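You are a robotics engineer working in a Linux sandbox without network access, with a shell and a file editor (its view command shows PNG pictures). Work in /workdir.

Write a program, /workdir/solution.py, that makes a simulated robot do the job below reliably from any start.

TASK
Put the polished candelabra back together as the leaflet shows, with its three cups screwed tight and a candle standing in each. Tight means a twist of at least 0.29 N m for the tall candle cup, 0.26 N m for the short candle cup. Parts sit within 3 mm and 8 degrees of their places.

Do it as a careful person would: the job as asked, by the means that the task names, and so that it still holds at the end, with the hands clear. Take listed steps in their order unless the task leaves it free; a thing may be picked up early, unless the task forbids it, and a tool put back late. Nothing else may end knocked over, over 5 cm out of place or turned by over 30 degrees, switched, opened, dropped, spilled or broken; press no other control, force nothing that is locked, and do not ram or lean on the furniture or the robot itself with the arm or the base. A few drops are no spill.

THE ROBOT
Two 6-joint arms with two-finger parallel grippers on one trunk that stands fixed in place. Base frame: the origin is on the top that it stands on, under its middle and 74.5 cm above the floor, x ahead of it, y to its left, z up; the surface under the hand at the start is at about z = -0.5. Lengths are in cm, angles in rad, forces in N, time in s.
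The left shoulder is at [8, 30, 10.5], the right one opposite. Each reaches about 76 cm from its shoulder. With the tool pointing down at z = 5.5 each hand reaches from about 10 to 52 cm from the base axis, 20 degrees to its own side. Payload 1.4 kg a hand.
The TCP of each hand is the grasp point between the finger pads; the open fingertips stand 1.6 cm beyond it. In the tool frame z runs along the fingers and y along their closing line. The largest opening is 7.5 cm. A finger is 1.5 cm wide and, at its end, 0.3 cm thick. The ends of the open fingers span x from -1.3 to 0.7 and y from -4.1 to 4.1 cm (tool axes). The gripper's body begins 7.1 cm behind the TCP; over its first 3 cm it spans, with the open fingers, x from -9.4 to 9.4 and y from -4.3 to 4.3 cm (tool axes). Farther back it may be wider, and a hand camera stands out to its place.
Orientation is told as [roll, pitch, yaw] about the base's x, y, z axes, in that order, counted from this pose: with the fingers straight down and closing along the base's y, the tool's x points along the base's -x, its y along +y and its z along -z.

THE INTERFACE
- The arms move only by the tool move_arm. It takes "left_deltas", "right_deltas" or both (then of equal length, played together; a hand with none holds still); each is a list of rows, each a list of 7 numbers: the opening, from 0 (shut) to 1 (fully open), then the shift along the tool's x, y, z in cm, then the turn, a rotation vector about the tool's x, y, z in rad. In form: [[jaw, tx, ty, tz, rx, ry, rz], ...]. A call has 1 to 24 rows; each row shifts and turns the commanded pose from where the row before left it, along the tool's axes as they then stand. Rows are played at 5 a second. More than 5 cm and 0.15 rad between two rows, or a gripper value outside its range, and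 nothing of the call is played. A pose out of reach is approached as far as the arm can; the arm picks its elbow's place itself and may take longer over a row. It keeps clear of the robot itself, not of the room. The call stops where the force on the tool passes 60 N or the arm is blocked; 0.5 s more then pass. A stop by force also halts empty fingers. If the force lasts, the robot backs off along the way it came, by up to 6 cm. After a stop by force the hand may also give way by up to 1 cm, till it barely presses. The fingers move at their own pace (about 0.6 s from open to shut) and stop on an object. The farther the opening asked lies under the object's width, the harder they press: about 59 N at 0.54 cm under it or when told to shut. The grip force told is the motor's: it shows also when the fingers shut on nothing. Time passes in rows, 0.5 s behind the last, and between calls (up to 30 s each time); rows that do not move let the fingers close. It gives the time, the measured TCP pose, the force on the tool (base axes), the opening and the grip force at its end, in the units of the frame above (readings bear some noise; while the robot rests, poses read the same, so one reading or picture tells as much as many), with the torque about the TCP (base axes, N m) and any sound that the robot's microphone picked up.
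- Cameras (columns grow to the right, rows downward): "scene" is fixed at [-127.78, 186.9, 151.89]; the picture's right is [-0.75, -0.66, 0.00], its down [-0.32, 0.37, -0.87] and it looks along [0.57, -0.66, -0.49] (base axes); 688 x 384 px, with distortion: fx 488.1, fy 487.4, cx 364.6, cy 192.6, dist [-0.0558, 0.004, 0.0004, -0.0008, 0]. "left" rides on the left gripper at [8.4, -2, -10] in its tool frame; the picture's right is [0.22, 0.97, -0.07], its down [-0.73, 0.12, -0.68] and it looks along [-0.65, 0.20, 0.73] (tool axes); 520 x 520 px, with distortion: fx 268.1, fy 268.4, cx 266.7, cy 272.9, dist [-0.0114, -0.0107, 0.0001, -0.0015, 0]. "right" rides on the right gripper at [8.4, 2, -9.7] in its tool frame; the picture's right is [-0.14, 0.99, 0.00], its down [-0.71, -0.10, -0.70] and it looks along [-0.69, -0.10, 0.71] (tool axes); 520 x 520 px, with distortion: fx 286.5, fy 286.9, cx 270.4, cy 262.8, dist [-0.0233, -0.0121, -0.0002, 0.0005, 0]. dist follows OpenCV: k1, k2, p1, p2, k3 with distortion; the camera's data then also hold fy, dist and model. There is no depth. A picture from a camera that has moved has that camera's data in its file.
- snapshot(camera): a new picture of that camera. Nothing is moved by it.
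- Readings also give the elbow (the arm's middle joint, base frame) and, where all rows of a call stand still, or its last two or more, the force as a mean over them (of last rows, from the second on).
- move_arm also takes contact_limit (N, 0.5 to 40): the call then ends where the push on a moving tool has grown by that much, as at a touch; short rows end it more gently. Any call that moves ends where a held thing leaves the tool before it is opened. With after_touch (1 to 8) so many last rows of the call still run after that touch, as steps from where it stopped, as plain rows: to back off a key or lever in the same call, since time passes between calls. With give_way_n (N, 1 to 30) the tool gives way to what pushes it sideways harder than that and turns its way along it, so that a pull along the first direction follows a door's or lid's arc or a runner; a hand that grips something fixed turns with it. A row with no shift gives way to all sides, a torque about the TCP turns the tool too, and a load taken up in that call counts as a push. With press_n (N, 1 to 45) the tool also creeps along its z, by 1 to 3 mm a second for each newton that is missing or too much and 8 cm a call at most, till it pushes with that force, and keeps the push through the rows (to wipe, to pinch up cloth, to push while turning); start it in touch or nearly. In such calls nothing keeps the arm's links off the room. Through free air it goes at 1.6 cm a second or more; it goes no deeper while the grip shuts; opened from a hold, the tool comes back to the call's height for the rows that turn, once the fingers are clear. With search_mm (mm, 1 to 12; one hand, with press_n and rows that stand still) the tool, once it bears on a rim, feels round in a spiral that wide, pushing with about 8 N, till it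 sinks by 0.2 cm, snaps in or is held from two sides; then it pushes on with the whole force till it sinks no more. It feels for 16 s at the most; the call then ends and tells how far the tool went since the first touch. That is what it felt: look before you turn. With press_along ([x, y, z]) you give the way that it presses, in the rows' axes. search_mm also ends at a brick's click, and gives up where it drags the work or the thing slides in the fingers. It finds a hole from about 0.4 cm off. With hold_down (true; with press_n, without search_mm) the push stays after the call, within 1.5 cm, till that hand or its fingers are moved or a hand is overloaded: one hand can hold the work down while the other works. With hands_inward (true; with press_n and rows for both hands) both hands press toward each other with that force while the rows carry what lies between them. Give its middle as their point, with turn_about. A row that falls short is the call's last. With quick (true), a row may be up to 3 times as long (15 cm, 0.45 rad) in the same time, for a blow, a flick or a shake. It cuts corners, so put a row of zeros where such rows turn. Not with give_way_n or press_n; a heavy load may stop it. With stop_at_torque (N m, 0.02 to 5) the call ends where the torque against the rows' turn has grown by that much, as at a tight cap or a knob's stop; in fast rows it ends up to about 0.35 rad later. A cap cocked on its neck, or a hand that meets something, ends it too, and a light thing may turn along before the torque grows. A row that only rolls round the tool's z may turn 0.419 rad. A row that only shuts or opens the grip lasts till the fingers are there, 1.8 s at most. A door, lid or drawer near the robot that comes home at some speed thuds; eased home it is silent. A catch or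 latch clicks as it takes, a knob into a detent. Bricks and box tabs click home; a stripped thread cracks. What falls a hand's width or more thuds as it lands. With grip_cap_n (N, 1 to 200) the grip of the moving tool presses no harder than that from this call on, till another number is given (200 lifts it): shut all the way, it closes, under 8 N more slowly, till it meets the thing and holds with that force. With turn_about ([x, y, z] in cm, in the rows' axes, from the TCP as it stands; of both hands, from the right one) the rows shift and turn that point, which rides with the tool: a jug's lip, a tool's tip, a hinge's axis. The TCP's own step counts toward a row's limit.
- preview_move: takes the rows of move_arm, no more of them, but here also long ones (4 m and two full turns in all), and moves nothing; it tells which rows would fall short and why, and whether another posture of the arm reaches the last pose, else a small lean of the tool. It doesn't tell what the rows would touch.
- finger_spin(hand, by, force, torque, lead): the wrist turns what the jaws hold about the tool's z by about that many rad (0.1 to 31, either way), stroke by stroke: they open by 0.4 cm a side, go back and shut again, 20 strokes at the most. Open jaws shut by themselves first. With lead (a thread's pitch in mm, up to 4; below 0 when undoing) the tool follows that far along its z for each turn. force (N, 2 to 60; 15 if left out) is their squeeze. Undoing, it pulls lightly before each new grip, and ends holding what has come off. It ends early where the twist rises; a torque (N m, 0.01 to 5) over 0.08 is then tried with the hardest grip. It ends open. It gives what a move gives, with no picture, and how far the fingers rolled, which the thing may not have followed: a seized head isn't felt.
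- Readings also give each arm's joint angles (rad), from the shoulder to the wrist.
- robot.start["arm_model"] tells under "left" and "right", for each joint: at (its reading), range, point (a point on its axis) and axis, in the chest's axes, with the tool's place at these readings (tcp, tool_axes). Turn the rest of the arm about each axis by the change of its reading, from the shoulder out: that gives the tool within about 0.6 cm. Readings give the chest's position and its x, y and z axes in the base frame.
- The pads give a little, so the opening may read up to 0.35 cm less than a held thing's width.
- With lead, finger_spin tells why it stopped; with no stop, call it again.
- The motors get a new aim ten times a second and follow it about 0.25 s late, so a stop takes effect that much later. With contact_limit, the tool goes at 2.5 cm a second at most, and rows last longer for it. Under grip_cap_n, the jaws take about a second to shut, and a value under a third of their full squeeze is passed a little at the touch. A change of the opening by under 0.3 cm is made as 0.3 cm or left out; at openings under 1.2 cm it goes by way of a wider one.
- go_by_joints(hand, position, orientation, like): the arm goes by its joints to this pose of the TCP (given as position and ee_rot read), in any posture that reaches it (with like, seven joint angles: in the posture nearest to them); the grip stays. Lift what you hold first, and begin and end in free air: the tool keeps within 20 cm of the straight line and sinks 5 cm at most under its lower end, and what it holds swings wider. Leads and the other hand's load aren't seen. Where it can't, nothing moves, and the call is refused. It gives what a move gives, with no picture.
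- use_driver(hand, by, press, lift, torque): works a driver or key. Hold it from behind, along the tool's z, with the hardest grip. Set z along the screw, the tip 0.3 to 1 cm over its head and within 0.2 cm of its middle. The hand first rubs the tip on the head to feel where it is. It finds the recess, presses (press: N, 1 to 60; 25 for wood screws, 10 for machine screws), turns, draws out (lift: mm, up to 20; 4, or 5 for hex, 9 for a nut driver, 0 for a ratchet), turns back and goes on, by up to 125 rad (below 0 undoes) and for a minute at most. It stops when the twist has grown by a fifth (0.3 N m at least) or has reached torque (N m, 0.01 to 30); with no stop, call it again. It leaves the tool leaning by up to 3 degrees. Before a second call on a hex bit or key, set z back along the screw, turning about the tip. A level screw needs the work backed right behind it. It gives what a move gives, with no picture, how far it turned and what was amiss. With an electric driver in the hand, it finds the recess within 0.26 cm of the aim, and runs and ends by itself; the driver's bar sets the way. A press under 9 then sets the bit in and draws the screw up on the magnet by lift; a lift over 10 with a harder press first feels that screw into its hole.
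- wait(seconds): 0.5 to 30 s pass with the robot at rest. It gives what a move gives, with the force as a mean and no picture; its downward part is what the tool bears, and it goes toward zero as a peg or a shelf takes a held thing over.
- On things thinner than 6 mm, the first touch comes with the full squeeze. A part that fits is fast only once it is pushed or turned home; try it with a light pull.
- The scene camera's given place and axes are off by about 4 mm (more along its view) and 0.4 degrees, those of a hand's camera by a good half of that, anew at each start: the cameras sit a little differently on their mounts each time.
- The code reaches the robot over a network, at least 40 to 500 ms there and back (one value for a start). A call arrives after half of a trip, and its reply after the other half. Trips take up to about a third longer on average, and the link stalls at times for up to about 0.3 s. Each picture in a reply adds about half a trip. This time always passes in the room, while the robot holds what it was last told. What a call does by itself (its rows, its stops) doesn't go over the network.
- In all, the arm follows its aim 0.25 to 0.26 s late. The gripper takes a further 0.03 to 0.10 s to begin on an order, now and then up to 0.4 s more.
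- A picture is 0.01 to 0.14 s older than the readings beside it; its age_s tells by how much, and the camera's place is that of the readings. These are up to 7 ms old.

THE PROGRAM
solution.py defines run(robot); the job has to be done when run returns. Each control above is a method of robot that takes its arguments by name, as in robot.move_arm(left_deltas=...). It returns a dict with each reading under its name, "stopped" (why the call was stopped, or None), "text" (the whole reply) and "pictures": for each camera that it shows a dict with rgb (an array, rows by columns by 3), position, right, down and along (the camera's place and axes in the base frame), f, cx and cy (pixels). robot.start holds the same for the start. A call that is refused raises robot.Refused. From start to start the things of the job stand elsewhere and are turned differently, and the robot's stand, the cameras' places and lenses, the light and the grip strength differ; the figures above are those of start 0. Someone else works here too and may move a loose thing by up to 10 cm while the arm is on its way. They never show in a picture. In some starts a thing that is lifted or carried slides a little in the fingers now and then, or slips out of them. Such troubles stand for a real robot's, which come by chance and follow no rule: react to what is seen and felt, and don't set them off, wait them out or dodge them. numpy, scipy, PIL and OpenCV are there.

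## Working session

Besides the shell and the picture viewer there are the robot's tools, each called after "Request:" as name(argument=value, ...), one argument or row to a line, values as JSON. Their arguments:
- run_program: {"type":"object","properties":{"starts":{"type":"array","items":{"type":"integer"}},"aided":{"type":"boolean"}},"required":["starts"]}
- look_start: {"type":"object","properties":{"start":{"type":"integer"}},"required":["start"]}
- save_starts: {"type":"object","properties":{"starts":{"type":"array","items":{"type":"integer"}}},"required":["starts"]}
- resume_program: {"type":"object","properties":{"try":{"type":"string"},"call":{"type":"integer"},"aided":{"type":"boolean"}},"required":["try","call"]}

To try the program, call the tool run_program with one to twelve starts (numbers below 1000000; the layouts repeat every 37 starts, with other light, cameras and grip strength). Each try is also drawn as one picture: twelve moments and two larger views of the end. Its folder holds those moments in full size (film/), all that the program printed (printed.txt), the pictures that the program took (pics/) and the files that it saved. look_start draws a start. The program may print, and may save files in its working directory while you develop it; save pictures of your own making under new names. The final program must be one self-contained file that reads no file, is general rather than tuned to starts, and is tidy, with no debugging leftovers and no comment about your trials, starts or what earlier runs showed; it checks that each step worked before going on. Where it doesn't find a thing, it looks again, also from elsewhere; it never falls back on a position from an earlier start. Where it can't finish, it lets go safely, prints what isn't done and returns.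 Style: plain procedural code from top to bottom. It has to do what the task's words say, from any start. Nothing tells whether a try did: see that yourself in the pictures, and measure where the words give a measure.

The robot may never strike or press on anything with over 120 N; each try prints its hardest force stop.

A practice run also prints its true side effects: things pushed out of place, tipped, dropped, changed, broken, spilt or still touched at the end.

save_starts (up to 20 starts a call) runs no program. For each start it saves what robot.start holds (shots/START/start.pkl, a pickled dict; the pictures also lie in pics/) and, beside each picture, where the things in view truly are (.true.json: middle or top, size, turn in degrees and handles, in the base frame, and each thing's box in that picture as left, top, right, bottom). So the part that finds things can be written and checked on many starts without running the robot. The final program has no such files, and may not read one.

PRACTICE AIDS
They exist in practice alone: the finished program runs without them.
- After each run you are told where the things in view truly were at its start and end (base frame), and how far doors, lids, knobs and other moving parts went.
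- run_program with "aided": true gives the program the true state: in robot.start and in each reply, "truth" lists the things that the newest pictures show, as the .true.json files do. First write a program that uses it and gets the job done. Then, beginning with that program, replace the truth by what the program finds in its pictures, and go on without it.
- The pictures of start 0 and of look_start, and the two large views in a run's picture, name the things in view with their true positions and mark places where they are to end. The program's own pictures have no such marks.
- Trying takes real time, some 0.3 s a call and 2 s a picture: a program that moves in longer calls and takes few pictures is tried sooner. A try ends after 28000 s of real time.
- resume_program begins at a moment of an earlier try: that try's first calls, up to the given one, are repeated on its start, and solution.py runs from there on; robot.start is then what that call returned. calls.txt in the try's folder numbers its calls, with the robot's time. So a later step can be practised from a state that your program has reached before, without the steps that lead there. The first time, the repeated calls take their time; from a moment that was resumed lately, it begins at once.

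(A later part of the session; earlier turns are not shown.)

```bash
cd /workdir/dev; cat src/a_kin.py src/b_cal.py
```

```text
"""Puts the candelabra together: stem, arm, tall cup, drip pans, short cups, candles.

Lengths are in cm and angles in rad. A pose is a pair (position, rotation matrix) in the base frame.
"""
from functools import cache
from itertools import islice

import cv2
import numpy as np
from scipy import ndimage
from scipy.sparse.csgraph import dijkstra
from scipy.spatial import ConvexHull
from scipy.spatial.distance import cdist
from scipy.spatial.transform import Rotation

# ---------------------------------------------------------------- geometry

UP = np.array([0.0, 0.0, 1.0])
DOWN = np.diag([-1.0, 1.0, -1.0])


def norm(v):
    return np.linalg.norm(v, axis=-1)


def unit(v):
    v = np.asarray(v, float)
    return v / np.maximum(norm(v), 1e-9)[..., None]


def turn(vector):
    return Rotation.from_rotvec(vector).as_matrix()


def turn_vector(R):
    return Rotation.from_matrix(R).as_rotvec()


def about(axis, angle):
    """Rotations about the x (0), y (1) or z (2) axis."""
    angle = np.asarray(angle, float)
    R = np.zeros(angle.shape + (3, 3))
    j, k = (axis + 1) % 3, (axis + 2) % 3
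    R[..., axis, axis] = 1
    R[..., j, j] = R[..., k, k] = np.cos(angle)
    R[..., k, j] = np.sin(angle)
    R[..., j, k] = -np.sin(angle)
    return R


def inverse(R):
    return np.swapaxes(R, -1, -2)


def angle_between(a, b):
    return np.arccos(np.clip((unit(a) * unit(b)).sum(-1), -1, 1))


def swing(a, b):
    """The shortest rotation that takes direction a to direction b."""
    return turn(unit(np.cross(a, b) + [1e-12, 0, 0]) * angle_between(a, b))


def heading(v):
    return np.arctan2(v[..., 1], v[..., 0])


def wrap(angle, period=2 * np.pi):
    return (angle + period / 2) % period - period / 2


def grid(*axes):
    return [g.ravel() for g in np.meshgrid(*axes, indexing='ij')]


# ---------------------------------------------------------------- the arms

SIDE = {'left': 1.0, 'right': -1.0}
OTHER = {'left': 'right', 'right': 'left'}
UPPER_ARM, FOREARM, FOREARM_BEND, WRIST = 26.40, 25.226, 0.2403, 7.40
TCP_FROM_WRIST = np.array([4.40, 0.0, 16.63])
JOINT_LOW = np.array([-2.5, -1.536, 0.035, -1.536, -1.536, -2.059])
JOINT_HIGH = np.array([2.5, 2.059, 3.054, 1.536, 1.536, 2.059])

# What the readings miss, for each arm: six joint offsets, six joint flexes (per N m),
# the shift and turn of the camera on its bracket, and a shift and turn of the whole arm.
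ERROR_MEAN = np.r_[np.zeros(6), np.radians([0, 0.04, 0.06, 0.22, 0.6, 0.1]), np.zeros(12)]
ERROR_SPREAD = np.r_[np.radians([3, 0.7, 0.7, 3, 3, 3, 0.01, 0.03, 0.05, 0.12, 0.25, 0.4]),
                     0.3, 0.25, 0.3, np.radians([0.25, 0.25, 0.25]), 1.5, 1.5, 1.5, np.radians([0.3, 0.3, 0.01])]
ERROR = {hand: ERROR_MEAN.copy() for hand in SIDE}
MOUNT = {}


def shoulder(hand):
    return np.array([6.0, 30.0 * SIDE[hand], 10.5])


def mirrored(hand, q):
    """Joint angles of the right arm, for either arm."""
    s = -SIDE[hand]
    return np.asarray(q) * [s, 1, 1, 1, s, s]


def forward(hand, q):
    """Tool position, tool rotation and the places of the joints."""
    a = np.moveaxis(np.asarray(q, float), -1, 0)
    out = np.stack([np.cos(a[0]), np.sin(a[0]), 0 * a[0]], -1)
    pitch = a[1] + a[2] + a[3]
    joints = [shoulder(hand) + 2 * out]
    for length, lean in (UPPER_ARM, a[1]), (FOREARM, a[1] + a[2] - FOREARM_BEND), (WRIST, pitch):
        joints.append(joints[-1] + length * (np.sin(lean)[..., None] * out + np.cos(lean)[..., None] * UP))
    R = about(2, a[0]) @ about(1, pitch - np.pi) @ about(0, -a[4]) @ DOWN @ about(2, a[5])
    return joints[-1] + R @ TCP_FROM_WRIST, R, np.stack(joints, -2)


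def backward(hand, p, R):
    """Joint angles for a tool pose; out of reach, the elbow comes out straight."""
    w = p - R @ TCP_FROM_WRIST - shoulder(hand)
    M = about(2, -heading(w)) @ R @ DOWN
    pitch = np.arctan2(M[..., 0, 2], M[..., 2, 2]) + np.pi
    r = norm(w[..., :2]) - 2 - WRIST * np.sin(pitch)
    z = w[..., 2] - WRIST * np.cos(pitch)
    bend = np.arccos(np.clip((r * r + z * z - UPPER_ARM ** 2 - FOREARM ** 2) / (2 * UPPER_ARM * FOREARM), -1, 1))
    lean = np.arctan2(r, z) - np.arctan2(FOREARM * np.sin(bend), UPPER_ARM + FOREARM * np.cos(bend))
    elbow = bend + FOREARM_BEND
    return np.stack([heading(w), lean, elbow, pitch - lean - elbow, np.arcsin(np.clip(M[..., 1, 2], -1, 1)),
                     -np.arctan2(M[..., 1, 0], M[..., 1, 1])], -1)


def gravity_torques(hand, q):
    _, R, joints = forward(hand, q)
    j = np.moveaxis(joints, -2, 0)
    masses = [((j[0] + j[1]) / 2, 1.47), ((j[1] + j[2]) / 2, 0.98), (0.3 * j[2] + 0.7 * j[3], 0.47),
              (j[3] + R @ [0, 0, 2.0], 0.4), (j[3] + R @ [1.5, 0, 8.0], 0.75)]
    across = about(2, q[..., 0])[..., 1]
    axes = [across, across, across, (R @ about(2, -q[..., 5]))[..., 0], R[..., 2]]
    torques = np.zeros(q.shape)
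    for k, axis in enumerate(axes):
        lever = sum((centre - j[min(k, 3)]) * mass for centre, mass in masses[k:])
        torques[..., k + 1] = 0.0981 * (lever[..., 0] * axis[..., 1] - lever[..., 1] * axis[..., 0])
    return torques


def joint_errors(hand, q, error):
    return error[:6] + error[6:12] * gravity_torques(hand, q)


def link_angles(hand, p, R):
    """The angles at which the links truly stand with the tool at a pose."""
    lean = turn(ERROR[hand][21:])
    return backward(hand, (p - ERROR[hand][18:21] - shoulder(hand)) @ lean + shoulder(hand), lean.T @ R)


def motor_angles(hand, p, R):
    """What the motors have to read for the tool to be truly at a pose."""
    q = link_angles(hand, p, R)
    return q - joint_errors(hand, q - ERROR[hand][:6], ERROR[hand])


def true_pose(hand, q):
    p, R, _ = forward(hand, q + joint_errors(hand, q, ERROR[hand]))
    lean = turn(ERROR[hand][21:])
    return (p - shoulder(hand)) @ lean.T + shoulder(hand) + ERROR[hand][18:21], lean @ R


def joint_margin(hand, p, R):
    """How far the joints stay from their ends and from a straight elbow; below 0 out of reach."""
    q = link_angles(hand, p, R)
    both = np.stack([q, q - ERROR[hand][:6]])
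    return np.minimum(np.minimum(both - JOINT_LOW, JOINT_HIGH - both).min(-1).min(0), (q[..., 2] - 0.55) / 2)


def camera_pose(hand, p, R, error):
    return p + R @ (MOUNT[hand][0] + error[12:15]), R @ turn(error[15:18]) @ MOUNT[hand][1]


def read_pose(reply, hand):
    R = Rotation.from_euler('xyz', reply[hand + '_ee_rot']).as_matrix() @ DOWN
    return np.array(reply[hand + '_position'], float), R


# ---------------------------------------------------------------- pictures and calibration

def picture_axes(picture):
    return Rotation.from_matrix(np.c_[picture['right'], picture['down'], picture['along']]).as_matrix()


def note_mount(reply, hand):
    p, R = read_pose(reply, hand)
    picture = reply['pictures'][hand]
    MOUNT[hand] = R.T @ (picture['position'] - p), R.T @ picture_axes(picture)


def make_view(hand, picture, width):
    """A hand's picture without distortion, with the true poses of its camera and tool."""
    lens = np.array([[picture['f'], 0, picture['cx']], [0, picture.get('fy', picture['f']), picture['cy']], [0, 0, 1]])
    distortion, size = np.array(picture.get('dist', np.zeros(5)), float), picture['rgb'].shape[1::-1]
    K = cv2.getOptimalNewCameraMatrix(lens, distortion, size, 0)[0]
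    maps = cv2.initUndistortRectifyMap(lens, distortion, None, K, size, cv2.CV_32FC1)
    R = picture_axes(picture) @ MOUNT[hand][1].T
    view = {'hand': hand, 'K': K, 'width': width, 'q': backward(hand, picture['position'] - R @ MOUNT[hand][0], R),
            'rgb': cv2.remap(np.ascontiguousarray(picture['rgb']), *maps, cv2.INTER_CUBIC,
                             borderMode=cv2.BORDER_REPLICATE)}
    place_view(view, np.zeros(6))
    return view


def place_view(view, play):
    view['play'] = play
    view['tool'] = true_pose(view['hand'], view['q'] + play)
    view['p'], view['R'] = camera_pose(view['hand'], *view['tool'], ERROR[view['hand']])


def project(view, points):
    """Pixels and depths of points."""
    c = (points - view['p']) @ view['R'] @ view['K'].T
    return c[..., :2] / np.maximum(c[..., 2:], 0.3), c[..., 2]


def rays(view, pixels):
    """Directions of pixels, in the camera's axes."""
    return unit(np.c_[pixels, np.ones(len(pixels))] @ np.linalg.inv(view['K']).T)


def matched_rays(views):
    """For each two views that overlap: their numbers and the rays to the spots that both show."""
    sift = cv2.SIFT_create(contrastThreshold=0.012, nfeatures=2500)
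    spots, looks, pairs = [], [], []
    for view in views:
        grey = cv2.cvtColor(view['rgb'], cv2.COLOR_RGB2GRAY)
        keys, look = sift.detectAndCompute(cv2.normalize(grey, None, 0, 255, cv2.NORM_MINMAX), None)
        spots.append(rays(view, np.array([key.pt for key in keys]) - 0.25))
        looks.append(np.sqrt(look / np.maximum(look.sum(1, keepdims=True), 1)))
    for i, first in enumerate(views):
        for j, second in enumerate(views[:i]):
            alike = looks[i] @ looks[j].T
            own, partner = np.arange(len(alike)), alike.argmax(1)
            best, mutual = alike[own, partner], alike.argmax(0)[partner] == own
            alike[own, partner] = 0
            a, b = spots[i], spots[j][partner]
            miss = np.cross(a @ first['R'].T, b @ second['R'].T) @ unit(first['p'] - second['p'])
            keep = mutual & (1 - best < 0.65 * (1 - alike.max(1))) & (np.abs(miss) < 0.2) & (norm(a - b) > 0.02)
            if keep.sum() < 20:
                continue
            a, b = a[keep], b[keep]
            _, inliers = cv2.findEssentialMat(a[:, :2] / a[:, 2:], b[:, :2] / b[:, 2:], np.eye(3), cv2.RANSAC,
                                              0.999, 0.004)
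            if inliers is not None and np.count_nonzero(inliers) >= 15:
                pairs.append((i, j, a[inliers[:, 0] > 0], b[inliers[:, 0] > 0]))
    return pairs


def camera_slopes(view, play):
    """How a view's camera shifts and turns with its arm's errors (24) and the play of its joints (6)."""
    hand = view['hand']
    q = view['q'] + play
    steps = np.vstack([np.zeros(6), 1e-5 * np.eye(6)])
    p, R = camera_pose(hand, *true_pose(hand, q + steps), ERROR[hand])
    joints = np.c_[p[1:] - p[0], turn_vector(R[1:] @ R[0].T)].T / 1e-5
    return np.c_[joints, joints * gravity_torques(hand, q), np.kron(np.eye(2), view['tool'][1]),
                 np.eye(6, 3), np.c_[np.cross(np.eye(3), p[0] - shoulder(hand)), np.eye(3)].T], joints


def calibrate(views):
    """Finds the arms' errors that make the rays of matched spots meet. Gives the typical miss in rad."""
    pairs = matched_rays(views)
    n = len(views)
    mean = np.r_[ERROR_MEAN, ERROR_MEAN, np.zeros(6 * n)]
    trust = 1 / np.r_[ERROR_SPREAD, ERROR_SPREAD, np.tile(np.radians([0.06, 0.04, 0.04, 0.08, 0.1, 0.12]), n)] ** 2
    x = mean.copy()
    for step in range(26):
        ERROR['left'], ERROR['right'] = x[:24].copy(), x[24:48].copy()
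        slopes = np.zeros((6 * n, len(x)))
        for k, view in enumerate(views):
            own, arm = slice(48 + 6 * k, 54 + 6 * k), slice(0, 24) if view['hand'] == 'left' else slice(24, 48)
            place_view(view, x[own])
            slopes[6 * k:6 * k + 6, arm], slopes[6 * k:6 * k + 6, own] = camera_slopes(view, x[own])
        H, g, misses = np.zeros((6 * n, 6 * n)), np.zeros(6 * n), [[1.0]]
        for k, view in enumerate(views):
            # The fingertips are never far from where they are read; that ties the pictures to the base frame.
            J = np.c_[np.eye(3), np.cross(np.eye(3), view['tool'][0] - view['p']).T]
            H[6 * k:6 * k + 6, 6 * k:6 * k + 6] = J.T @ J
            g[6 * k:6 * k + 6] = J.T @ (view['tool'][0] - forward(view['hand'], view['q'])[0])
        tolerance = max(0.0012, 0.06 * 0.75 ** step)
        for i, j, a, b in pairs:
            a, b, t = a @ views[i]['R'].T, b @ views[j]['R'].T, views[i]['p'] - views[j]['p']
            ab, bt, ta = np.cross(a, b), np.cross(b, t), np.cross(t, a)
            size = np.hypot(norm(bt), norm(ta))
            miss = ab @ t / size
            grow = (miss / size)[:, None]
            shift = ab - grow * (np.cross(a, ta) + np.cross(bt, b))
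            J = np.c_[shift, np.cross(a, bt) - grow * (a @ t)[:, None] * ta,
                      -shift, np.cross(b, ta) + grow * (b @ t)[:, None] * bt] / size[:, None]
            weight = min(1.0, 60 / len(miss)) / (tolerance ** 2 + miss ** 2)
            index = np.r_[6 * i:6 * i + 6, 6 * j:6 * j + 6]
            H[np.ix_(index, index)] += J.T @ (J * weight[:, None])
            g[index] += J.T @ (weight * miss)
            misses.append(np.abs(miss))
        x -= np.linalg.solve(slopes.T @ H @ slopes + np.diag(trust), slopes.T @ g + trust * (x - mean))
    return np.median(np.concatenate(misses))
```

```bash
cd /workdir/dev; cat src/c_shape.py src/d_models.py src/e_see.py
```

```text
# ---------------------------------------------------------------- shapes
# A shape is a union of convex pieces. A thing is a shape with a place 'p', a rotation 'R' and a 'size'.

BRASS, STEEL, DARK, WAX, WOOD = range(5)


def circle(radius, z, x=0.0, sides=32):
    a = np.arange(sides) * 2 * np.pi / sides
    radius *= 2 / (1 + np.cos(np.pi / sides))
    return np.c_[x + radius * np.cos(a), radius * np.sin(a), np.full(sides, z)]


def rectangle(half_x, half_y, z):
    return np.array([[half_x, half_y, z], [-half_x, half_y, z], [-half_x, -half_y, z], [half_x, -half_y, z]])


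def block(low, high, material):
    return [(np.array(grid(*zip(low, high)), float).T, material)]


def lathe(profile, material, x=0.0):
    """The convex pieces of a turned part, from its (radius, height) pairs."""
    runs = [[profile[0]]]
    for before, (r, z), after in zip(profile, profile[1:], profile[2:] + [None]):
        runs[-1].append((r, z))
        if after and (r - before[0]) * (after[1] - z) < (z - before[1]) * (after[0] - r):
            runs.append([(r, z)])
    return [(np.vstack([circle(r, z, x) for r, z in run]), material) for run in runs if run[-1][1] > run[0][1]]


def tube(path, radius, material):
    pieces = []
    for a, b in zip(np.array(path[:-1], float), np.array(path[1:], float)):
        ring = circle(radius, 0, sides=16) @ swing(UP, b - a).T
        pieces.append((np.vstack([ring + a, ring + b]), material))
    return pieces


def make_shape(pieces, marks=(), spacing=0.22):
    """Face planes for casting rays, and points along the edges for outlines.

    Marks are level loops on top faces, such as holes, each with the material that lies around it.
    """
    planes, edges = [], []
    for corners, material in pieces:
        hull = ConvexHull(corners)
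        faces = hull.equations
        planes.append(np.unique(faces.round(4), axis=0))
        for i, k in zip(*np.nonzero(hull.neighbors > np.arange(len(faces))[:, None])):
            j = hull.neighbors[i, k]
            if faces[i, :3] @ faces[j, :3] < 0.99999:
                a, b = corners[np.delete(hull.simplices[i], k)]
                edges.append((a, b, faces[i], faces[j], faces[i, :3] + faces[j, :3], material, 0))
    for loop, material in marks:
        for a, b in zip(loop, np.roll(loop, -1, 0)):
            edges.append((a, b, [0, 0, 1, -a[2] - 1], [0, 0, 0, -1], np.cross(UP, b - a), material, 1))
    rows = []
    for a, b, *rest in edges:
        count = max(1, round(norm(b - a) / spacing))
        rows += [np.hstack([a + (b - a) * (k + 0.5) / count, (b - a) / count, *rest]) for k in range(count)]
    rows = np.array(rows)
    corners = np.vstack([corners for corners, _ in pieces + list(marks)])
    middle = (corners.min(0) + corners.max(0)) / 2
    return {'planes': np.vstack(planes), 'starts': np.cumsum([0] + [len(p) for p in planes[:-1]]),
            'materials': np.array([material for _, material in pieces]),
            'middle': middle, 'half': corners.max(0) - middle, 'radius': norm(corners - middle).max(),
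            'points': rows[:, :3], 'steps': rows[:, 3:6], 'faces': rows[:, 6:14].reshape(-1, 2, 4),
            'outward': unit(rows[:, 14:17]), 'material': rows[:, 17].astype(int), 'mark': rows[:, 18] > 0}


def make_thing(kind, p, R, size=1.0):
    return {'kind': kind, 'p': np.array(p, float), 'R': np.array(R, float), 'size': size}


def to_world(thing, points):
    return thing['p'] + thing['size'] * np.asarray(points, float) @ thing['R'].T


def to_local(thing, points):
    return (points - thing['p']) @ thing['R'] / thing['size']


def middle_of(thing):
    return to_world(thing, SHAPES[thing['kind']]['middle'])


BOARD_HALF, BOARD_THICKNESS = (33.45, 16.25), 0.85
RACK = (16.1, 7.5, 0.0), (32.5, 11.4, 2.3)
PROFILES = {
    'stem': [(1.52, 0), (1.52, 0.45), (1.15, 0.8), (1.62, 1.45), (1.78, 2.05), (1.6, 2.85), (1.2, 3.9), (1.0, 4.9),
             (1.42, 5.35), (1.42, 5.72)],
    'tall cup': [(1.22, 0), (1.22, 0.5), (0.82, 0.95), (0.82, 1.9), (2.36, 2.52), (2.36, 2.76), (1.42, 2.85), (1.42, 4.9),
                 (1.52, 4.97), (1.52, 5.2)],
    'short cup': [(1.03, 0), (1.03, 0.35), (0.75, 0.6), (0.75, 1.15), (1.42, 1.75), (1.42, 3.5), (1.52, 3.57), (1.52, 3.8)],
    'pan': [(1.6, 0), (2.5, 0.55), (2.5, 1.14)],
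    'candle': [(1.0, 0), (1.0, 9.85), (0.4, 11.48)],
}
BORES = {'stem': 0.72, 'tall cup': 1.12, 'short cup': 1.12, 'pan': 2.22}
SHAPES = {kind: make_shape(lathe(PROFILES[kind], BRASS), [(circle(bore, PROFILES[kind][-1][1]), BRASS)])
          for kind, bore in BORES.items()}
SHAPES['candle'] = make_shape(lathe(PROFILES['candle'], WAX))
SHAPES['board'] = make_shape(block(*RACK, WOOD), [(rectangle(32.25, 15.05, 0), WOOD)], spacing=1.0)

COLLAR_TOP, SQUARE_TOP, ROD_TOP = 3.12, 9.72, 11.2
SHAPES['foot'] = make_shape(
    block((-5.3, -5.3, 0), (5.3, 5.3, 1.38), DARK)
    + lathe([(4.4, 1.38), (4.4, 1.7), (3.27, 2.47), (1.8, 2.77), (1.8, COLLAR_TOP)], BRASS)
    + block((-0.47, -0.47, COLLAR_TOP), (0.47, 0.47, SQUARE_TOP), STEEL) + lathe([(0.37, SQUARE_TOP), (0.37, ROD_TOP)], STEEL))

HUB_HALF, HUB_TOP, STUD_X, STUD_TOP = 1.35, 1.12, 8.45, 2.55
SCROLL = np.array([[x, 1.6 * np.sin(2 * np.pi * (x - 1.15) / 6.4), 0.55] for x in (1.3, 2, 2.5, 3, 3.5, 5.2, 5.7, 6.2, 6.7, 7.4)])
SHAPES['arm'] = make_shape(
    block((-HUB_HALF, -HUB_HALF, 0), (HUB_HALF, HUB_HALF, HUB_TOP), BRASS)
    + [piece for s in (1, -1) for piece in tube(SCROLL * [s, s, 1], 0.41, BRASS)
       + lathe([(1.36, 0), (1.36, HUB_TOP)], BRASS, s * STUD_X) + lathe([(0.29, HUB_TOP), (0.29, STUD_TOP)], STEEL, s * STUD_X)],
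    [(rectangle(0.525, 0.525, HUB_TOP), BRASS)])

# Around the board: the board itself, the table, the leaning leaflet, the laundry and the high side table.
SHAPES['room'] = make_shape(
    block((-33.45, -16.25, -9), (33.45, 16.25, 0), WOOD) + block((-99, -99, -30), (99, 99, -BOARD_THICKNESS), WOOD)
    + [(np.array([[x, y, z] for x in (-38, 38) for y, z in ((17.2, -1), (32.8, 27), (50, 27), (50, -1))]), WOOD)]
    + block((43, -32, -1), (80, 3, 6.5), WOOD) + block((-99, -60, -1), (-54, 60, 60), WOOD), spacing=50)
SHAPES['mast'] = make_shape(lathe([(5.7, 0), (5.4, 6), (3.7, 7), (3.7, 12)], DARK) + tube([(0, 0, 10), (-4, 0, 45)], 2.5, DARK),
                            spacing=50)
SHAPES['plate'] = make_shape(block((-3.75, -11, 0), (3.75, 11, 1.1), DARK), spacing=0.5)
SHAPES['column'] = make_shape(tube([(0, 0, 0), (0, 0, 12)], 4.3, DARK), spacing=50)
FINGER = [(np.array([[0.7, 0, 1.5], [-0.5, 0, 1.5], [0.7, 0.3, 1.5], [-0.5, 0.3, 1.5], [0.7, 0.8, -1.2], [-3.0, 0.7, -1.2],
                     [0.7, 0.2, -6.0], [0.7, 1.2, -6.0], [-7.5, 0.2, -6.0], [-7.5, 1.2, -6.0]]), DARK),
          (np.array([[0.7, 0.1, -1.2], [0.7, 0.8, -1.2], [-2.5, 0.5, -1.2], [0.7, 2.4, -5.2], [0.7, 2.4, -7.3],
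                     [0.7, 0.3, -7.3], [-4.0, 2.4, -7.3], [-4.0, 0.3, -7.3]]), DARK)]
FINGER += block((-9.4, 0.2, -6.0), (-5.0, 1.4, -4.5), DARK)
SHAPES['finger'] = make_shape(FINGER, spacing=3)
SHAPES['palm'] = make_shape(block((-9.4, -4.4, -10), (0.9, 4.4, -6.3), DARK) + tube([(-4.4, 0, -10), (-4.4, 0, -20)], 3.6, DARK)
                            + tube([(-2, 0, -11.5), (9, 0, -11.5)], 1.5, DARK), spacing=3)


# ---------------------------------------------------------------- fitting shapes to pictures

WHITE, WOOD_YELLOW = {}, {}
RANDOM = np.random.default_rng(0)


def leeway(sideways, upward, lean=1e-4, yaw=1e-4, size=1e-4):
    """How far a fit may move a thing."""
    return np.array([sideways, sideways, upward, lean, lean, yaw, size])


def hand_things(p, R, width):
    """A hand, as things that hide others."""
    return [make_thing('palm', p, R)] + [make_thing('finger', p + R[:, 1] * s * width / 2, R * [1, s, 1]) for s in (1, -1)]


def cast(origin, directions, things):
    """How far rays go till they meet one of the things, and the material there (-1 for none)."""
    distance, material = np.full(len(directions), np.inf), np.full(len(directions), -1)
    for thing in things:
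        shape = SHAPES[thing['kind']]
        o, d = to_local(thing, origin), directions @ thing['R']
        near = np.nonzero(norm(np.cross(d, shape['middle'] - o)) < shape['radius'])[0]
        if len(near) == 0:
            continue
        slope = (shape['planes'][:, :3] @ d[near].T).astype(np.float32) + 1e-12
        t = -(shape['planes'] @ np.r_[o, 1]).astype(np.float32)[:, None] / slope
        enter = np.maximum.reduceat(np.where(slope < 0, t, 0), shape['starts'])
        leave = np.minimum.reduceat(np.where(slope > 0, t, np.inf), shape['starts'])
        enter = np.where(enter < leave, enter * thing['size'], np.inf)
        closer = enter.min(0) < distance[near]
        distance[near[closer]] = enter.min(0)[closer]
        material[near[closer]] = shape['materials'][enter.argmin(0)[closer]]
    return distance, material


def sample(image, pixels):
    flat = pixels.reshape(-1, 2).astype(np.float32)
    padded = np.resize(flat, (len(flat) // 1000 + 1, 1000, 2))
    values = cv2.remap(image, padded, None, cv2.INTER_LINEAR)
    return values.reshape((-1,) + image.shape[2:])[:len(flat)].reshape(pixels.shape[:-1] + image.shape[2:]).astype(np.float32)


def tints(view):
    """How yellow and how red each pixel is."""
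    r, g, b = cv2.split((cv2.GaussianBlur(view['rgb'].astype(np.float32), (0, 0), 0.6) + 4) / WHITE[view['hand']])
    return np.log((r + g) / (2 * b)), np.log(r / g)


def ramp(values, low, high):
    return np.clip((values - low) / (high - low), 0, 1)


def mark_open(view, things):
    """Notes where none of the things hides the picture."""
    rows, columns = view['rgb'].shape[:2]
    v, u = np.mgrid[4:rows:8, 4:columns:8]
    directions = rays(view, np.c_[u.ravel(), v.ravel()]) @ view['R'].T
    hidden = cast(view['p'], directions, things)[1].reshape(u.shape) >= 0
    view['open'] = (cv2.resize(hidden.astype(np.float32), (columns, rows)) == 0).astype(np.uint8)


def mark_colours(view):
    """Notes where the picture shows brass and the red of the candles."""
    yellow, red = tints(view)
    wood = WOOD_YELLOW[view['hand']]
    stripe = ramp(red - 0.55 * yellow, 0.15, 0.4)
    view['brass'] = (255 * ramp(yellow, wood + 0.06, wood + 0.26) * (1 - stripe)).astype(np.uint8)
    view['red'] = (255 * stripe).astype(np.uint8)


def outline(view, thing, others, around=None):
    """The points of a thing's outline that a view shows, with their outward normals in the picture."""
    shape = SHAPES[thing['kind']]
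    facing = shape['faces'] @ np.r_[to_local(thing, view['p']), 1] > 0
    index = np.nonzero(facing[:, 0] != facing[:, 1])[0]
    points = to_world(thing, shape['points'][index])
    pixels, depth = project(view, points)
    inside = (depth > 2) & (pixels > 6).all(1) & (pixels < np.array(view['rgb'].shape[1::-1]) - 7).all(1)
    if around is not None:
        inside &= norm(points - around) < 2.5
    index, points, pixels = index[inside], points[inside], pixels[inside]
    along = project(view, points + shape['steps'][index] @ thing['R'].T)[0] - pixels
    outward = project(view, points + 0.05 * shape['outward'][index] @ thing['R'].T)[0] - pixels
    normals = unit(along[:, ::-1] * [1, -1])
    normals *= np.where((normals * outward).sum(1) < 0, -1, 1)[:, None]
    distance, behind = cast(view['p'], rays(view, pixels + 0.8 * normals) @ view['R'].T, [thing] + others + view['hands'])
    material, mark = shape['material'][index], shape['mark'][index]
    seen = (distance > norm(points - view['p']) - 0.5 * mark) & (mark | (behind != material))
    brass_side = ~mark * (1.0 * (material == BRASS) - (behind == BRASS))
    return {'points': points[seen], 'pixels': pixels[seen], 'normals': normals[seen], 'brass side': brass_side[seen],
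            'mark': mark[seen], 'length': np.minimum(norm(along[seen]), 5)}


def edge_scores(view, edge, reach):
    """How much the picture looks like the thing's edge at steps across its outline."""
    offsets = np.arange(-reach - 2.5, reach + 2.6, 0.5)
    pixels = edge['pixels'][:, None] + offsets[:, None] * edge['normals'][:, None]
    colour = sample(view['rgb'], pixels)
    change = norm(colour[:, 6:-4] - colour[:, 4:-6])
    brass = ndimage.uniform_filter1d(sample(view['brass'], pixels) / 255, 3, axis=1)
    side = edge['brass side'][:, None]
    change *= np.where(side != 0, 0.25 + 0.75 * np.clip(side * (brass[:, 1:-9] - brass[:, 9:-1]), 0, 1), 1)
    return offsets[5:-5], (change / (change.max(1, keepdims=True) + 5)) ** 2


def fit(thing, views, others, spread, reaches=(8, 4, 3), around=None, prior=None):
    """Moves a thing till its outline lies on the views' edges."""
    start, thing = prior or thing, dict(thing)
    trust = 1 / np.asarray(spread, float) ** 2
    for reach in reaches:
        pivot = middle_of(thing)
        slopes, scores, weights = [], [], []
        for view in views:
            edge = outline(view, thing, list(others), around)
            if len(edge['points']) < 5:
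                continue
            offsets, score = edge_scores(view, edge, reach)
            moved = project(view, edge['points'][:, None] + 1e-3 * np.eye(3))[0] - edge['pixels'][:, None]
            push, lever = (moved * edge['normals'][:, None]).sum(2) / 1e-3, edge['points'] - pivot
            slopes.append(np.c_[push, np.cross(lever, push), (lever * push).sum(1)])
            scores.append(score)
            weights.append(edge['length'] / 5)
        if not slopes:
            break
        J, scores, weights = np.vstack(slopes), np.vstack(scores), np.concatenate(weights)
        gone = np.r_[pivot - middle_of(start), turn_vector(thing['R'] @ start['R'].T), thing['size'] / start['size'] - 1]
        x = np.zeros(7)
        for blur in np.geomspace(reach / 1.5, max(0.8, reach / 5), 8):
            pull = scores * np.exp(-0.5 * ((offsets - (J @ x)[:, None]) / blur) ** 2)
            mass = pull.sum(1) + 1e-9
            w = weights * mass / (mass + 1) / blur ** 2
            x = np.linalg.solve(J.T @ (J * w[:, None]) + np.diag(trust), J.T @ (w * (pull @ offsets) / mass) - trust * gone)
        R = turn(x[3:6])
        thing.update(p=pivot + x[:3] + (1 + x[6]) * R @ (thing['p'] - pivot), R=R @ thing['R'], size=thing['size'] * (1 + x[6]))
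    return thing


def likeness(thing, views, others=()):
    """The share of a thing's outer outline that the views bear out."""
    found, total = 0.0, 10.0
    for view in views:
        edge = outline(view, thing, list(others))
        if len(edge['points']) >= 5:
            offsets, scores = edge_scores(view, edge, 5)
            sharp = ramp(scores[:, np.abs(offsets) <= 1].max(1), 0.15, 0.65)
            inside, outside = (sample(view['brass'], edge['pixels'] + step * edge['normals']) / 255 for step in (-1.5, 3))
            side = edge['brass side']
            agree = np.where(side != 0, (sharp + ramp(side * (inside - outside), 0.1, 0.5)) / 2, sharp)
            length = edge['length'] * ~edge['mark']
            found += length @ agree
            total += length.sum()
    return found / total


def find_again(thing, views, others, spread):
    """Fits a thing that may have slid or turned a little. Gives it with its likeness."""
    best = fit(thing, views, others, spread, (10, 6, 3, 2))
    rating = likeness(best, views, others)
    for _ in range(16 if rating < 0.7 else 0):
        change = RANDOM.normal(size=7) * spread
        pivot, R = middle_of(thing), turn(change[3:6])
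        guess = dict(thing, p=pivot + change[:3] + R @ (thing['p'] - pivot), R=R @ thing['R'])
        other = fit(guess, views, others, spread, (12, 8, 5, 3, 2), prior=thing)
        if likeness(other, views, others) > rating + 0.06:
            best, rating = other, likeness(other, views, others)
    return best, rating
```

```bash
cd /workdir/dev; cat src/f_find.py src/g_room.py src/h_move.py
```

```text
# ---------------------------------------------------------------- finding things

def seen_values(view, image, points):
    """An image's values at points in the room; nan where the view does not show them."""
    pixels, depth = project(view, points)
    return np.where((depth > 2) & (sample(view['open'], pixels) > 0), sample(image, pixels), np.nan)


def mean_seen(views, images, points, doubt=0.01):
    total, count = np.zeros(points.shape[:-1]), np.zeros(points.shape[:-1])
    for view, image in zip(views, images):
        values = seen_values(view, image, points)
        total += np.nan_to_num(values)
        count += np.isfinite(values)
    return total / (count + doubt)


def find_board(views):
    """Finds the green board, and from it the colours in which each camera shows grey and wood."""
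    for hand in SIDE:
        own = [view for view in views if view['hand'] == hand]
        grey = np.median([view['rgb'][view['open'] == 0].mean(0) + 4 for view in own], 0)
        WHITE[hand] = (grey / grey[1]).astype(np.float32)
    yellows = [tints(view)[0] for view in views]
    x, y = np.mgrid[5:62:0.5, -60:60:0.5]
    top = np.stack([x, y, 0 * x + 0.3], -1)
    green = mean_seen(views, [(tints(view)[1] < -0.04).astype(np.uint8) for view in views], top) > 0.5
    labels, _ = ndimage.label(ndimage.binary_opening(green, iterations=2))
    mat = labels == np.bincount(labels.ravel())[1:].argmax() + 1
    centre, sides, angle = cv2.minAreaRect(np.c_[x[mat], y[mat]].astype(np.float32))
    yaw = wrap(np.radians(angle) + (np.pi / 2 if sides[0] > sides[1] else 0), np.pi) - np.pi / 2
    board = make_thing('board', [*centre, 0.3], about(2, yaw), max(sides) / 64.2)
    local = to_local(board, top)
    table = ((np.abs(local[..., 0]) > 35) | (local[..., 1] < -18)) & (np.abs(local[..., 0]) < 43) & (local[..., 1] < 14) & (x > 11)
    for hand in SIDE:
        WOOD_YELLOW[hand] = np.nanpercentile([seen_values(view, yellow, top[table])
                                              for view, yellow in zip(views, yellows) if view['hand'] == hand], 65)
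    for view in views:
        mark_colours(view)
    return fit(board, views, [], leeway(2, 2, 0.05, 0.1, 0.05), (10, 6, 3))


def level_frame(board, views):
    """Turns the calibrated frame about the board's middle till the board lies level in it."""
    R = swing(board['R'][:, 2], UP)
    for hand, error in ERROR.items():
        error[18:21] = R @ (shoulder(hand) + error[18:21] - board['p']) + board['p'] - shoulder(hand)
        error[21:] = turn_vector(R @ turn(error[21:]))
    for view in views:
        place_view(view, view['play'])
    board['R'] = R @ board['R']


# How far the axis of each kind leans when it rests on a level surface.
RESTS = {'stem': (0, 96, 180), 'tall cup': (0, 66, 110, 180), 'short cup': (0, 82, 180), 'pan': (0, 180), 'arm': (0, 180),
         'candle': (0, 90), 'foot': (0,)}
CELL = 0.4


def resting_turns(kind):
    if kind == 'arm':
        return [about(2, yaw) @ about(0, np.radians(lean)) for lean in RESTS[kind] for yaw in np.radians(np.arange(0, 180, 4))]
    counts = {lean: 4 * (kind == 'foot') or (1 if lean % 180 == 0 else 16) for lean in RESTS[kind]}
    whole = np.pi / 2 if kind == 'foot' else 2 * np.pi
    return [about(2, whole * k / count) @ about(1, np.radians(lean)) for lean, count in counts.items() for k in range(count)]


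def resting(kind, R, spot, size):
    """A thing that rests with its middle over a spot."""
    shape = SHAPES[kind]
    return make_thing(kind, spot - size * np.r_[(R @ shape['middle'])[:2], (shape['points'] @ R[2]).min()], R, size)


@cache
def body_and_halo(kind):
    """Points inside a shape, and points just around it."""
    shape = SHAPES[kind]
    points = shape['middle'] + (shape['half'] + 1) * np.random.default_rng(0).uniform(-1, 1, (6000, 3))
    distance = distance_to([make_thing(kind, [0, 0, 0], np.eye(3))], points)
    if kind == 'foot':
        distance[(np.abs(points[:, 2] - 2.2) > 0.9) & (distance < 0)] = 0.5
    return points[distance < -0.1][:80], points[(distance > 0.3) & (distance < 0.9)][:120]


def nearest_views(views, point, count=5):
    showing = [view for view in views if np.isfinite(seen_values(view, view['open'], point[None]))[0]]
    return sorted(showing, key=lambda view: norm(view['p'] - point))[:count]


def guesses(kind, votes, corner, board):
    """Poses, best first, at which a kind of thing would fill the cells that show its colour."""
    thick = ndimage.binary_dilation(ndimage.uniform_filter(votes, 2).max(2) > 0.3, iterations=2)
    thick[:28], thick[-28:], thick[:, :28], thick[:, -28:] = False, False, False, False
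    cells = np.argwhere(thick)
    beyond = (np.abs(to_local(board, corner + CELL * np.c_[cells, 0 * cells[:, 0]])[:, :2]) - BOARD_HALF).max(1)
    cells = np.vstack([np.c_[cells, np.full(len(cells), level)][where] for level, where in ((1, beyond > -1), (3, beyond < 2))])
    if len(cells) == 0:
        return
    things = [resting(kind, R, np.zeros(3), board['size']) for R in resting_turns(kind)]
    strides = np.array(votes.strides) // votes.itemsize
    fill = np.array([[votes.take((cells @ strides)[:, None] + np.rint(to_world(thing, points) / CELL).astype(int) @ strides).mean(1)
                      for points in body_and_halo(kind)] for thing in things])
    rating = fill[:, 0] - fill[:, 1]
    while rating.max() > 0.1:
        near = norm(cells[:, :2] - cells[rating.max(0).argmax(), :2]) * CELL < 2.2
        best = np.argsort(-rating[:, near].max(1))[:3]
        for k in {0, *best, np.argmin([thing['R'][:2, 2] @ things[best[0]]['R'][:2, 2] for thing in things])}:
            yield dict(things[k], p=things[k]['p'] + corner + CELL * cells[near][rating[k, near].argmax()])
        rating[:, near] = 0


def judged(guess, views, others):
    """A guess fitted to the views, with a rating that counts against unlikely ways to rest."""
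    nearest = nearest_views(views, middle_of(guess))
    lean = 0.4 if abs(guess['R'][2, 2]) < 0.9 else 0.015
    thing = fit(guess, nearest, others, leeway(1, 0.3, lean, 0.4), (7, 4, 2))
    return likeness(thing, nearest, others) - 0.15 * (thing['R'][2, 2] < -0.6), thing


def either_way_round(thing, views, others):
    """A thing, or if it lies and fits better so, the same turned end for end."""
    if abs(thing['R'][2, 2]) > 0.9:
        return thing
    R = about(2, np.pi) @ thing['R']
    p = middle_of(thing) - thing['size'] * R @ SHAPES[thing['kind']]['middle']
    tries = [thing] + [dict(thing, p=p + shift * R[:, 2], R=R) for shift in (-1, 0, 1)]
    return max((judged(guess, views, others) for guess in tries), key=lambda pair: pair[0])[1]


def overlap(a, b):
    return distance_to([a], to_world(b, body_and_halo(b['kind'])[0])).min() < -0.15


def find_things(views, kinds, board, known):
    """Finds things of the listed kinds in what the known things leave open of the views."""
    for view in views:
        mark_open(view, view['hands'] + known)
    corner = np.array([-6, board['p'][1] - 58, board['p'][2] - 3 * CELL])
    cells = corner + CELL * np.moveaxis(np.mgrid[:185, :290, :20], 0, -1)
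    local = to_local(board, cells)
    in_reach = (cells[..., 0] > 5) & (local[..., 0] > -47) & (local[..., 0] < 43) & (local[..., 1] < 18.5) & (local[..., 2] < 6.3)
    candidates = []
    for colour in 'brass', 'red':
        wanted = [kind for kind in kinds if (kind == 'candle') == (colour == 'red')]
        if wanted:
            votes = np.zeros(in_reach.shape, np.float32)
            votes[in_reach] = mean_seen(views, [view[colour] for view in views], cells[in_reach], 0.5) / 255
            candidates += [judged(guess, views, known) for kind in sorted(set(wanted))
                           for guess in islice(guesses(kind, votes, corner, board), 5 * len(wanted) + 10)]
    found, missing = [], list(kinds)
    for rating, thing in sorted(candidates, key=lambda candidate: -candidate[0] - 0.2 * (candidate[1]['kind'] == 'arm')):
        if rating > 0.45 and thing['kind'] in missing and not any(overlap(thing, other) or overlap(other, thing) for other in found):
            found.append(either_way_round(thing, views, known + found))
            missing.remove(thing['kind'])
    return found


# ---------------------------------------------------------------- keeping clear

THINGS = {}
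HELD = {hand: None for hand in SIDE}
ARM = {hand: {} for hand in SIDE}
PARK = [-0.1, -0.7, 1.5, 1.1, 0, 0]

# Balls (x, y, z, radius) that fill a finger, from its pad outward, and the rest of the hand, in the tool's axes.
FINGER_BALLS = np.array([
    [0.4, 0.15, 1.3, 0.3], [-0.3, 0.15, 1.3, 0.3], [0.4, 0.2, 0.6, 0.3], [-0.3, 0.2, 0.6, 0.3], [-1.0, 0.2, 0.6, 0.3],
    [0.35, 0.3, -0.2, 0.35], [-0.7, 0.3, -0.2, 0.35], [-1.7, 0.3, -0.2, 0.35], [0.3, 0.4, -1.2, 0.45],
    [-1.2, 0.4, -1.2, 0.45], [-2.6, 0.4, -1.2, 0.45], [0.1, 0.65, -2.4, 0.65], [-1.8, 0.6, -2.4, 0.6],
    [-3.7, 0.5, -2.4, 0.5], [-0.2, 0.95, -3.7, 0.95], [-2.6, 0.8, -3.7, 0.8], [-4.9, 0.6, -3.8, 0.6],
    [-0.4, 1.2, -5.4, 1.2], [-3.0, 1.2, -5.4, 1.2], [-6.2, 0.8, -5.0, 0.9], [-8.5, 0.8, -5.5, 1.0]])
HAND_BALLS = np.array([[x, y, -8.4, 2.2] for x in (-7.4, -4.3, -1.2) for y in (-2.7, 0, 2.7)]
                      + [[-4.4, 0, -12.5, 3.6], [-4.4, 0, -16.6, 3.8], [2.5, 0, -11.5, 2.0], [5.5, 0, -11.5, 2.0]])


def hand_balls(hand, width, held=None):
    finger = FINGER_BALLS + [0, width / 2, 0, 0]
    balls = [finger, finger * [1, -1, 1, 1], HAND_BALLS, [[*(MOUNT[hand][0] - 1.3 * MOUNT[hand][1][:, 2]), 2.7]]]
    if held:
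        points = SHAPES[held['kind']]['points']
        balls.append(np.c_[to_world(held, points[np.linspace(0, len(points) - 1, 60).astype(int)]), np.zeros(60)])
    return np.vstack(balls)


def link_balls(hand, q):
    """Middles and radii of balls that fill an arm from the shoulder to the wrist."""
    _, R, joints = forward(hand, q)
    j = np.moveaxis(joints + ERROR[hand][18:21], -2, 0)
    motor = -(R @ about(2, -q[..., 5]))[..., 0]
    middles = [j[k] + (j[k + 1] - j[k]) * t for k in (0, 1) for t in (0, 0.2, 0.4, 0.6, 0.8)]
    middles += [j[2], j[3] + 3.5 * motor, j[3] + 6.5 * motor]
    return np.stack(middles, -2), np.array([4.8, 4.1, 3.8, 3.8, 4.6, 6.5, 5.5, 4.6, 4.1, 3.9, 4.4, 3.3, 3.3])


def arm_balls(hand, p, R):
    balls = hand_balls(hand, ARM[hand]['width'], HELD[hand])
    return np.vstack([np.c_[p + balls[:, :3] @ R.T, balls[:, 3]], np.c_[link_balls(hand, link_angles(hand, p, R))]])


def distance_to(things, points, radii=0.0):
    """How far balls are from the nearest of the things; negative inside."""
    flat, radii = points.reshape(-1, 3), np.broadcast_to(radii, points.shape[:-1]).ravel()
    distance = np.full(len(flat), 99.0)
    for thing in things:
        shape = SHAPES[thing['kind']]
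        local = to_local(thing, flat)
        outside = norm(np.maximum(np.abs(local - shape['middle']) - shape['half'], 0))
        near = np.nonzero(outside < radii + 4)[0]
        for some in np.array_split(near, len(near) // 4000 + 1):
            heights = shape['planes'].astype(np.float32) @ np.c_[local[some], np.ones(len(some))].T.astype(np.float32)
            outside[some] = np.min([piece.max(0) for piece in np.split(heights, shape['starts'][1:])], 0)
        distance = np.minimum(distance, outside * thing['size'])
    return (distance - radii).reshape(points.shape[:-1])


def clearance(hand, p, R, width, held=None, ignore=(), give=0.0, low=False):
    """How far an arm stays, at tool poses, from everything, and from the poses that the other arm has claimed.

    All but the fingers count as thicker by give. With low, the fingertips may come right down to a surface.
    """
    balls = hand_balls(hand, width, held)
    links, link_radii = link_balls(hand, link_angles(hand, p, R))
    middles = np.concatenate([p[:, None] + balls[:, :3] @ inverse(R), links[:, 3:]], 1)
    radii = np.r_[balls[:, 3], link_radii[3:]]
    radii = np.broadcast_to(radii + give * (radii > 1.5), middles.shape[:2])
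    gaps = distance_to([THINGS['room']], middles, radii)
    if low:
        gaps = np.where(radii < 0.4, 8 * gaps + 0.8, gaps)
    gaps = np.minimum(gaps, distance_to([THINGS[name] for name in THINGS.keys() - {'room', *ignore}], middles, radii))
    other = ARM[OTHER[hand]]
    others = np.vstack([arm_balls(OTHER[hand], *pose) for pose in [(other['p'], other['R'])] + other['claims']])
    near = cdist(middles.reshape(-1, 3), others[::-4, :3]).min(1).reshape(gaps.shape) < 22
    apart = (cdist(middles[near], others[:, :3]) - others[:, 3]).min(1, initial=99)
    gaps[near] = np.minimum(gaps[near], apart - radii[near] - 1)
    own = (norm(middles[:, 30:len(balls), None] - links[:, None, :9]) - link_radii[:9]).min(2) - balls[30:, 3]
    return np.minimum(gaps.min(1), own.min(1))


def joint_line(hand, start, goal, step=4.8, step_turn=0.145):
    """Joint angles along a line, so that the tool's steps fit into rows."""
    count = 1
    while True:
        q = np.linspace(start, goal, count + 1)
        p, R, _ = forward(hand, q)
        excess = max(norm(np.diff(p, axis=0)).max() / step, norm(turn_vector(R[1:] @ inverse(R[:-1]))).max() / step_turn)
        if excess <= 1:
            return q[1:]
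        count = max(count + 1, int(count * excess))


def plan_way(hand, start, goal, width):
    """Motor angles by way of which an arm gets to a goal well clear of everything, or None."""
    def gaps(q):
        return clearance(hand, *true_pose(hand, q), width, HELD[hand])

    ends = np.array([start, goal])
    end_gaps = gaps(ends)
    for wanted, count in (2.5, 0), (2.5, 60), (1.5, 150):
        corners = np.array([start, goal, mirrored(hand, PARK)])
        nodes = RANDOM.dirichlet([0.5, 0.5, 0.4], count) @ corners
        nodes += RANDOM.normal(size=(count, 6)) * RANDOM.uniform(0, 0.4, (count, 1))
        nodes[:, 1:4] -= RANDOM.uniform(0, 1, (count, 1)) * [0.3, 0.15, 0.1]
        nodes = np.clip(np.vstack([corners[2:], nodes]), JOINT_LOW + [0.1, 0.1, 0.6, 0.1, 0.15, 0.05], JOINT_HIGH - 0.1)
        nodes = np.vstack([ends, nodes[(gaps(nodes) > wanted + 1) & (count > 0)]])
        cost = cdist(nodes, nodes, 'minkowski', w=[3, 3, 3, 1, 1, 1]) + 0.3
        checked = set()
        for _ in range(count + 1):
            before = dijkstra(cost, indices=1, return_predecessors=True)[1]
            way = [0]
            while way[-1] not in (1, -9999):
                way.append(before[way[-1]])
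            if way[-1] != 1:
                break
            for i, j in zip(way, way[1:]):
                if (i, j) not in checked:
                    q = joint_line(hand, nodes[i], nodes[j], 1.5, 0.1)
                    needed = np.minimum(wanted, (end_gaps - 0.2 + 6 * cdist(q, ends)).min(1))
                    if (gaps(q) < needed).any():
                        cost[i, j] = cost[j, i] = np.inf
                        break
                    checked.add((i, j))
            else:
                return nodes[way[1:]]
    return None


# ---------------------------------------------------------------- moving

FULL_OPENING = 7.5


class Trouble(Exception):
    """A step did not go as planned."""


def note_readings(reply):
    for hand, arm in ARM.items():
        arm['q'] = backward(hand, *read_pose(reply, hand))
        arm['p'], arm['R'] = true_pose(hand, arm['q'])
        arm['width'] = reply[hand + '_gripper_width']


def play(robot, hand, angles, **options):
    """Commands an arm through motor angles, one for each row. Gives the last reply."""
    arm = ARM[hand]
    angles = np.vstack([joint_line(hand, a, b) for a, b in zip([aimed_angles(hand), *angles], angles)])
    for batch in np.array_split(angles, (len(angles) + 23) // 24):
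        rows = []
        for p, R in zip(*forward(hand, batch)[:2]):
            last_p, last_R = arm['aim']
            rows.append([arm['opening'] / FULL_OPENING, *((p - last_p) @ last_R).tolist(), *turn_vector(last_R.T @ R).tolist()])
            arm['aim'] = p, R
        reply = robot.move_arm(**{hand + '_deltas': rows}, **options)
        note_readings(reply)
        if reply['stopped']:
            arm['aim'] = read_pose(reply, hand)
            break
    return reply


def sure(reply):
    if reply['stopped']:
        raise Trouble('a move was stopped: %s' % reply['stopped'])


def aimed_angles(hand):
    return backward(hand, *ARM[hand]['aim'])


def sweep(robot, hand, goal):
    """Moves the joints straight to motor angles, and eases in so that the arm does not swing."""
    start = aimed_angles(hand)
    q = np.vstack([start, joint_line(hand, start, goal)])
    sure(play(robot, hand, np.vstack([q[1:-1], q[-1] + np.outer([0.45, 0.12, 0, 0], q[-2] - q[-1])])))


def travel(robot, hand, goal, opening=None):
    """Takes an arm through free air to motor angles."""
    arm = ARM[hand]
    way = plan_way(hand, arm['q'], goal, max(arm['width'], opening or 0))
    if way is None:
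        raise Trouble('no free way for the %s arm' % hand)
    arm.update(opening=opening or arm['opening'], sag=np.zeros(6))
    for q in way:
        sweep(robot, hand, q)


def follow(robot, hand, p, R, **options):
    """Leads the tool through true poses, one for each row."""
    return play(robot, hand, motor_angles(hand, np.array(p), np.array(R)) + ARM[hand]['sag'], **options)


def glide(robot, hand, p, R, step=1.0, **options):
    """Moves the tool straight to a true pose."""
    arm = ARM[hand]
    rotation = turn_vector(R @ arm['R'].T)
    share = np.linspace(0, 1, int(max(norm(p - arm['p']) / step, norm(rotation) / 0.08)) + 2)[1:, None]
    return follow(robot, hand, arm['p'] + share * (p - arm['p']), turn(share * rotation) @ arm['R'], **options)


def trim(hand, p, R, gain):
    """Learns by how much the soft joints fall short of a pose that they were sent to."""
    arm = ARM[hand]
    arm['sag'] = np.clip(arm['sag'] + gain * (motor_angles(hand, p, R) - arm['q']), -0.05, 0.05)


def reach(robot, hand, p, R, tolerance=0.04):
    """Glides to a pose in free air, and goes on till the readings are there."""
    for _ in range(5):
        sure(glide(robot, hand, p, R))
        if norm(ARM[hand]['p'] - p) < tolerance:
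            break
        trim(hand, p, R, 0.8)


def set_jaws(robot, hand, opening, **options):
    ARM[hand]['opening'] = opening
    return play(robot, hand, [aimed_angles(hand)], **options)


def park(robot, hand):
    if norm(ARM[hand]['q'] - mirrored(hand, PARK)) > 0.1:
        travel(robot, hand, mirrored(hand, PARK))


# ---------------------------------------------------------------- looking

def both_hands():
    return [thing for arm in ARM.values() for thing in hand_things(arm['p'], arm['R'], arm['width'])]


def take_view(robot, hand):
    view = make_view(hand, robot.snapshot(camera=hand)['pictures'][hand], ARM[hand]['width'])
    view['hands'] = both_hands()
    mark_open(view, hand_things(*view['tool'], view['width']))
    if WOOD_YELLOW:
        mark_colours(view)
    return view


def viewpoints(hand, target, liking, distances, ignore):
    """Motor angles, best first, at which a hand's camera sees a point. Liking rates the camera's offsets from it."""
    count = 12000
    outward = unit(RANDOM.normal(size=(count, 3)))
    outward[:, 2] = np.abs(outward[:, 2]) - 0.1
    outward = unit(outward)
    offsets = outward * RANDOM.uniform(*distances, (count, 1))
    spots = unit(np.c_[RANDOM.uniform(-0.45, 0.45, count), RANDOM.uniform(-0.55, -0.25, count), np.ones(count)])
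    sight = spots @ MOUNT[hand][1].T
    R = turn(outward * RANDOM.uniform(-np.pi, np.pi, (count, 1))) @ turn(
        unit(np.cross(outward, sight)) * angle_between(sight, -outward)[:, None])
    p = target + offsets - R @ MOUNT[hand][0]
    q = backward(hand, p, R)
    rating = np.where(joint_margin(hand, p, R) > 0.06, liking(offsets) - 0.25 * norm(q - ARM[hand]['q']), -np.inf)
    best = np.argsort(-rating)[:np.isfinite(rating).sum()]
    other = ARM[OTHER[hand]]
    screens = hand_things(other['p'], other['R'], other['width']) + [t for name, t in THINGS.items() if name not in ignore]
    for some in np.array_split(best, len(best) // 40 + 1):
        some = some[cast(target, outward[some], screens)[0] > norm(offsets[some])]
        if len(some):
            for k in some[clearance(hand, p[some], R[some], ARM[hand]['width'], HELD[hand]) > 1.8]:
                yield motor_angles(hand, p[k], R[k])


def look_at(robot, hand, target, liking, distances=(11, 22), ignore=()):
    """Brings a hand's camera to a good place to see a point. Tells whether it got there."""
    for _, goal in zip(range(4), viewpoints(hand, target, liking, distances, ignore)):
        if plan_way(hand, ARM[hand]['q'], goal, FULL_OPENING) is not None:
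            travel(robot, hand, goal, FULL_OPENING)
            return True
    return False
```

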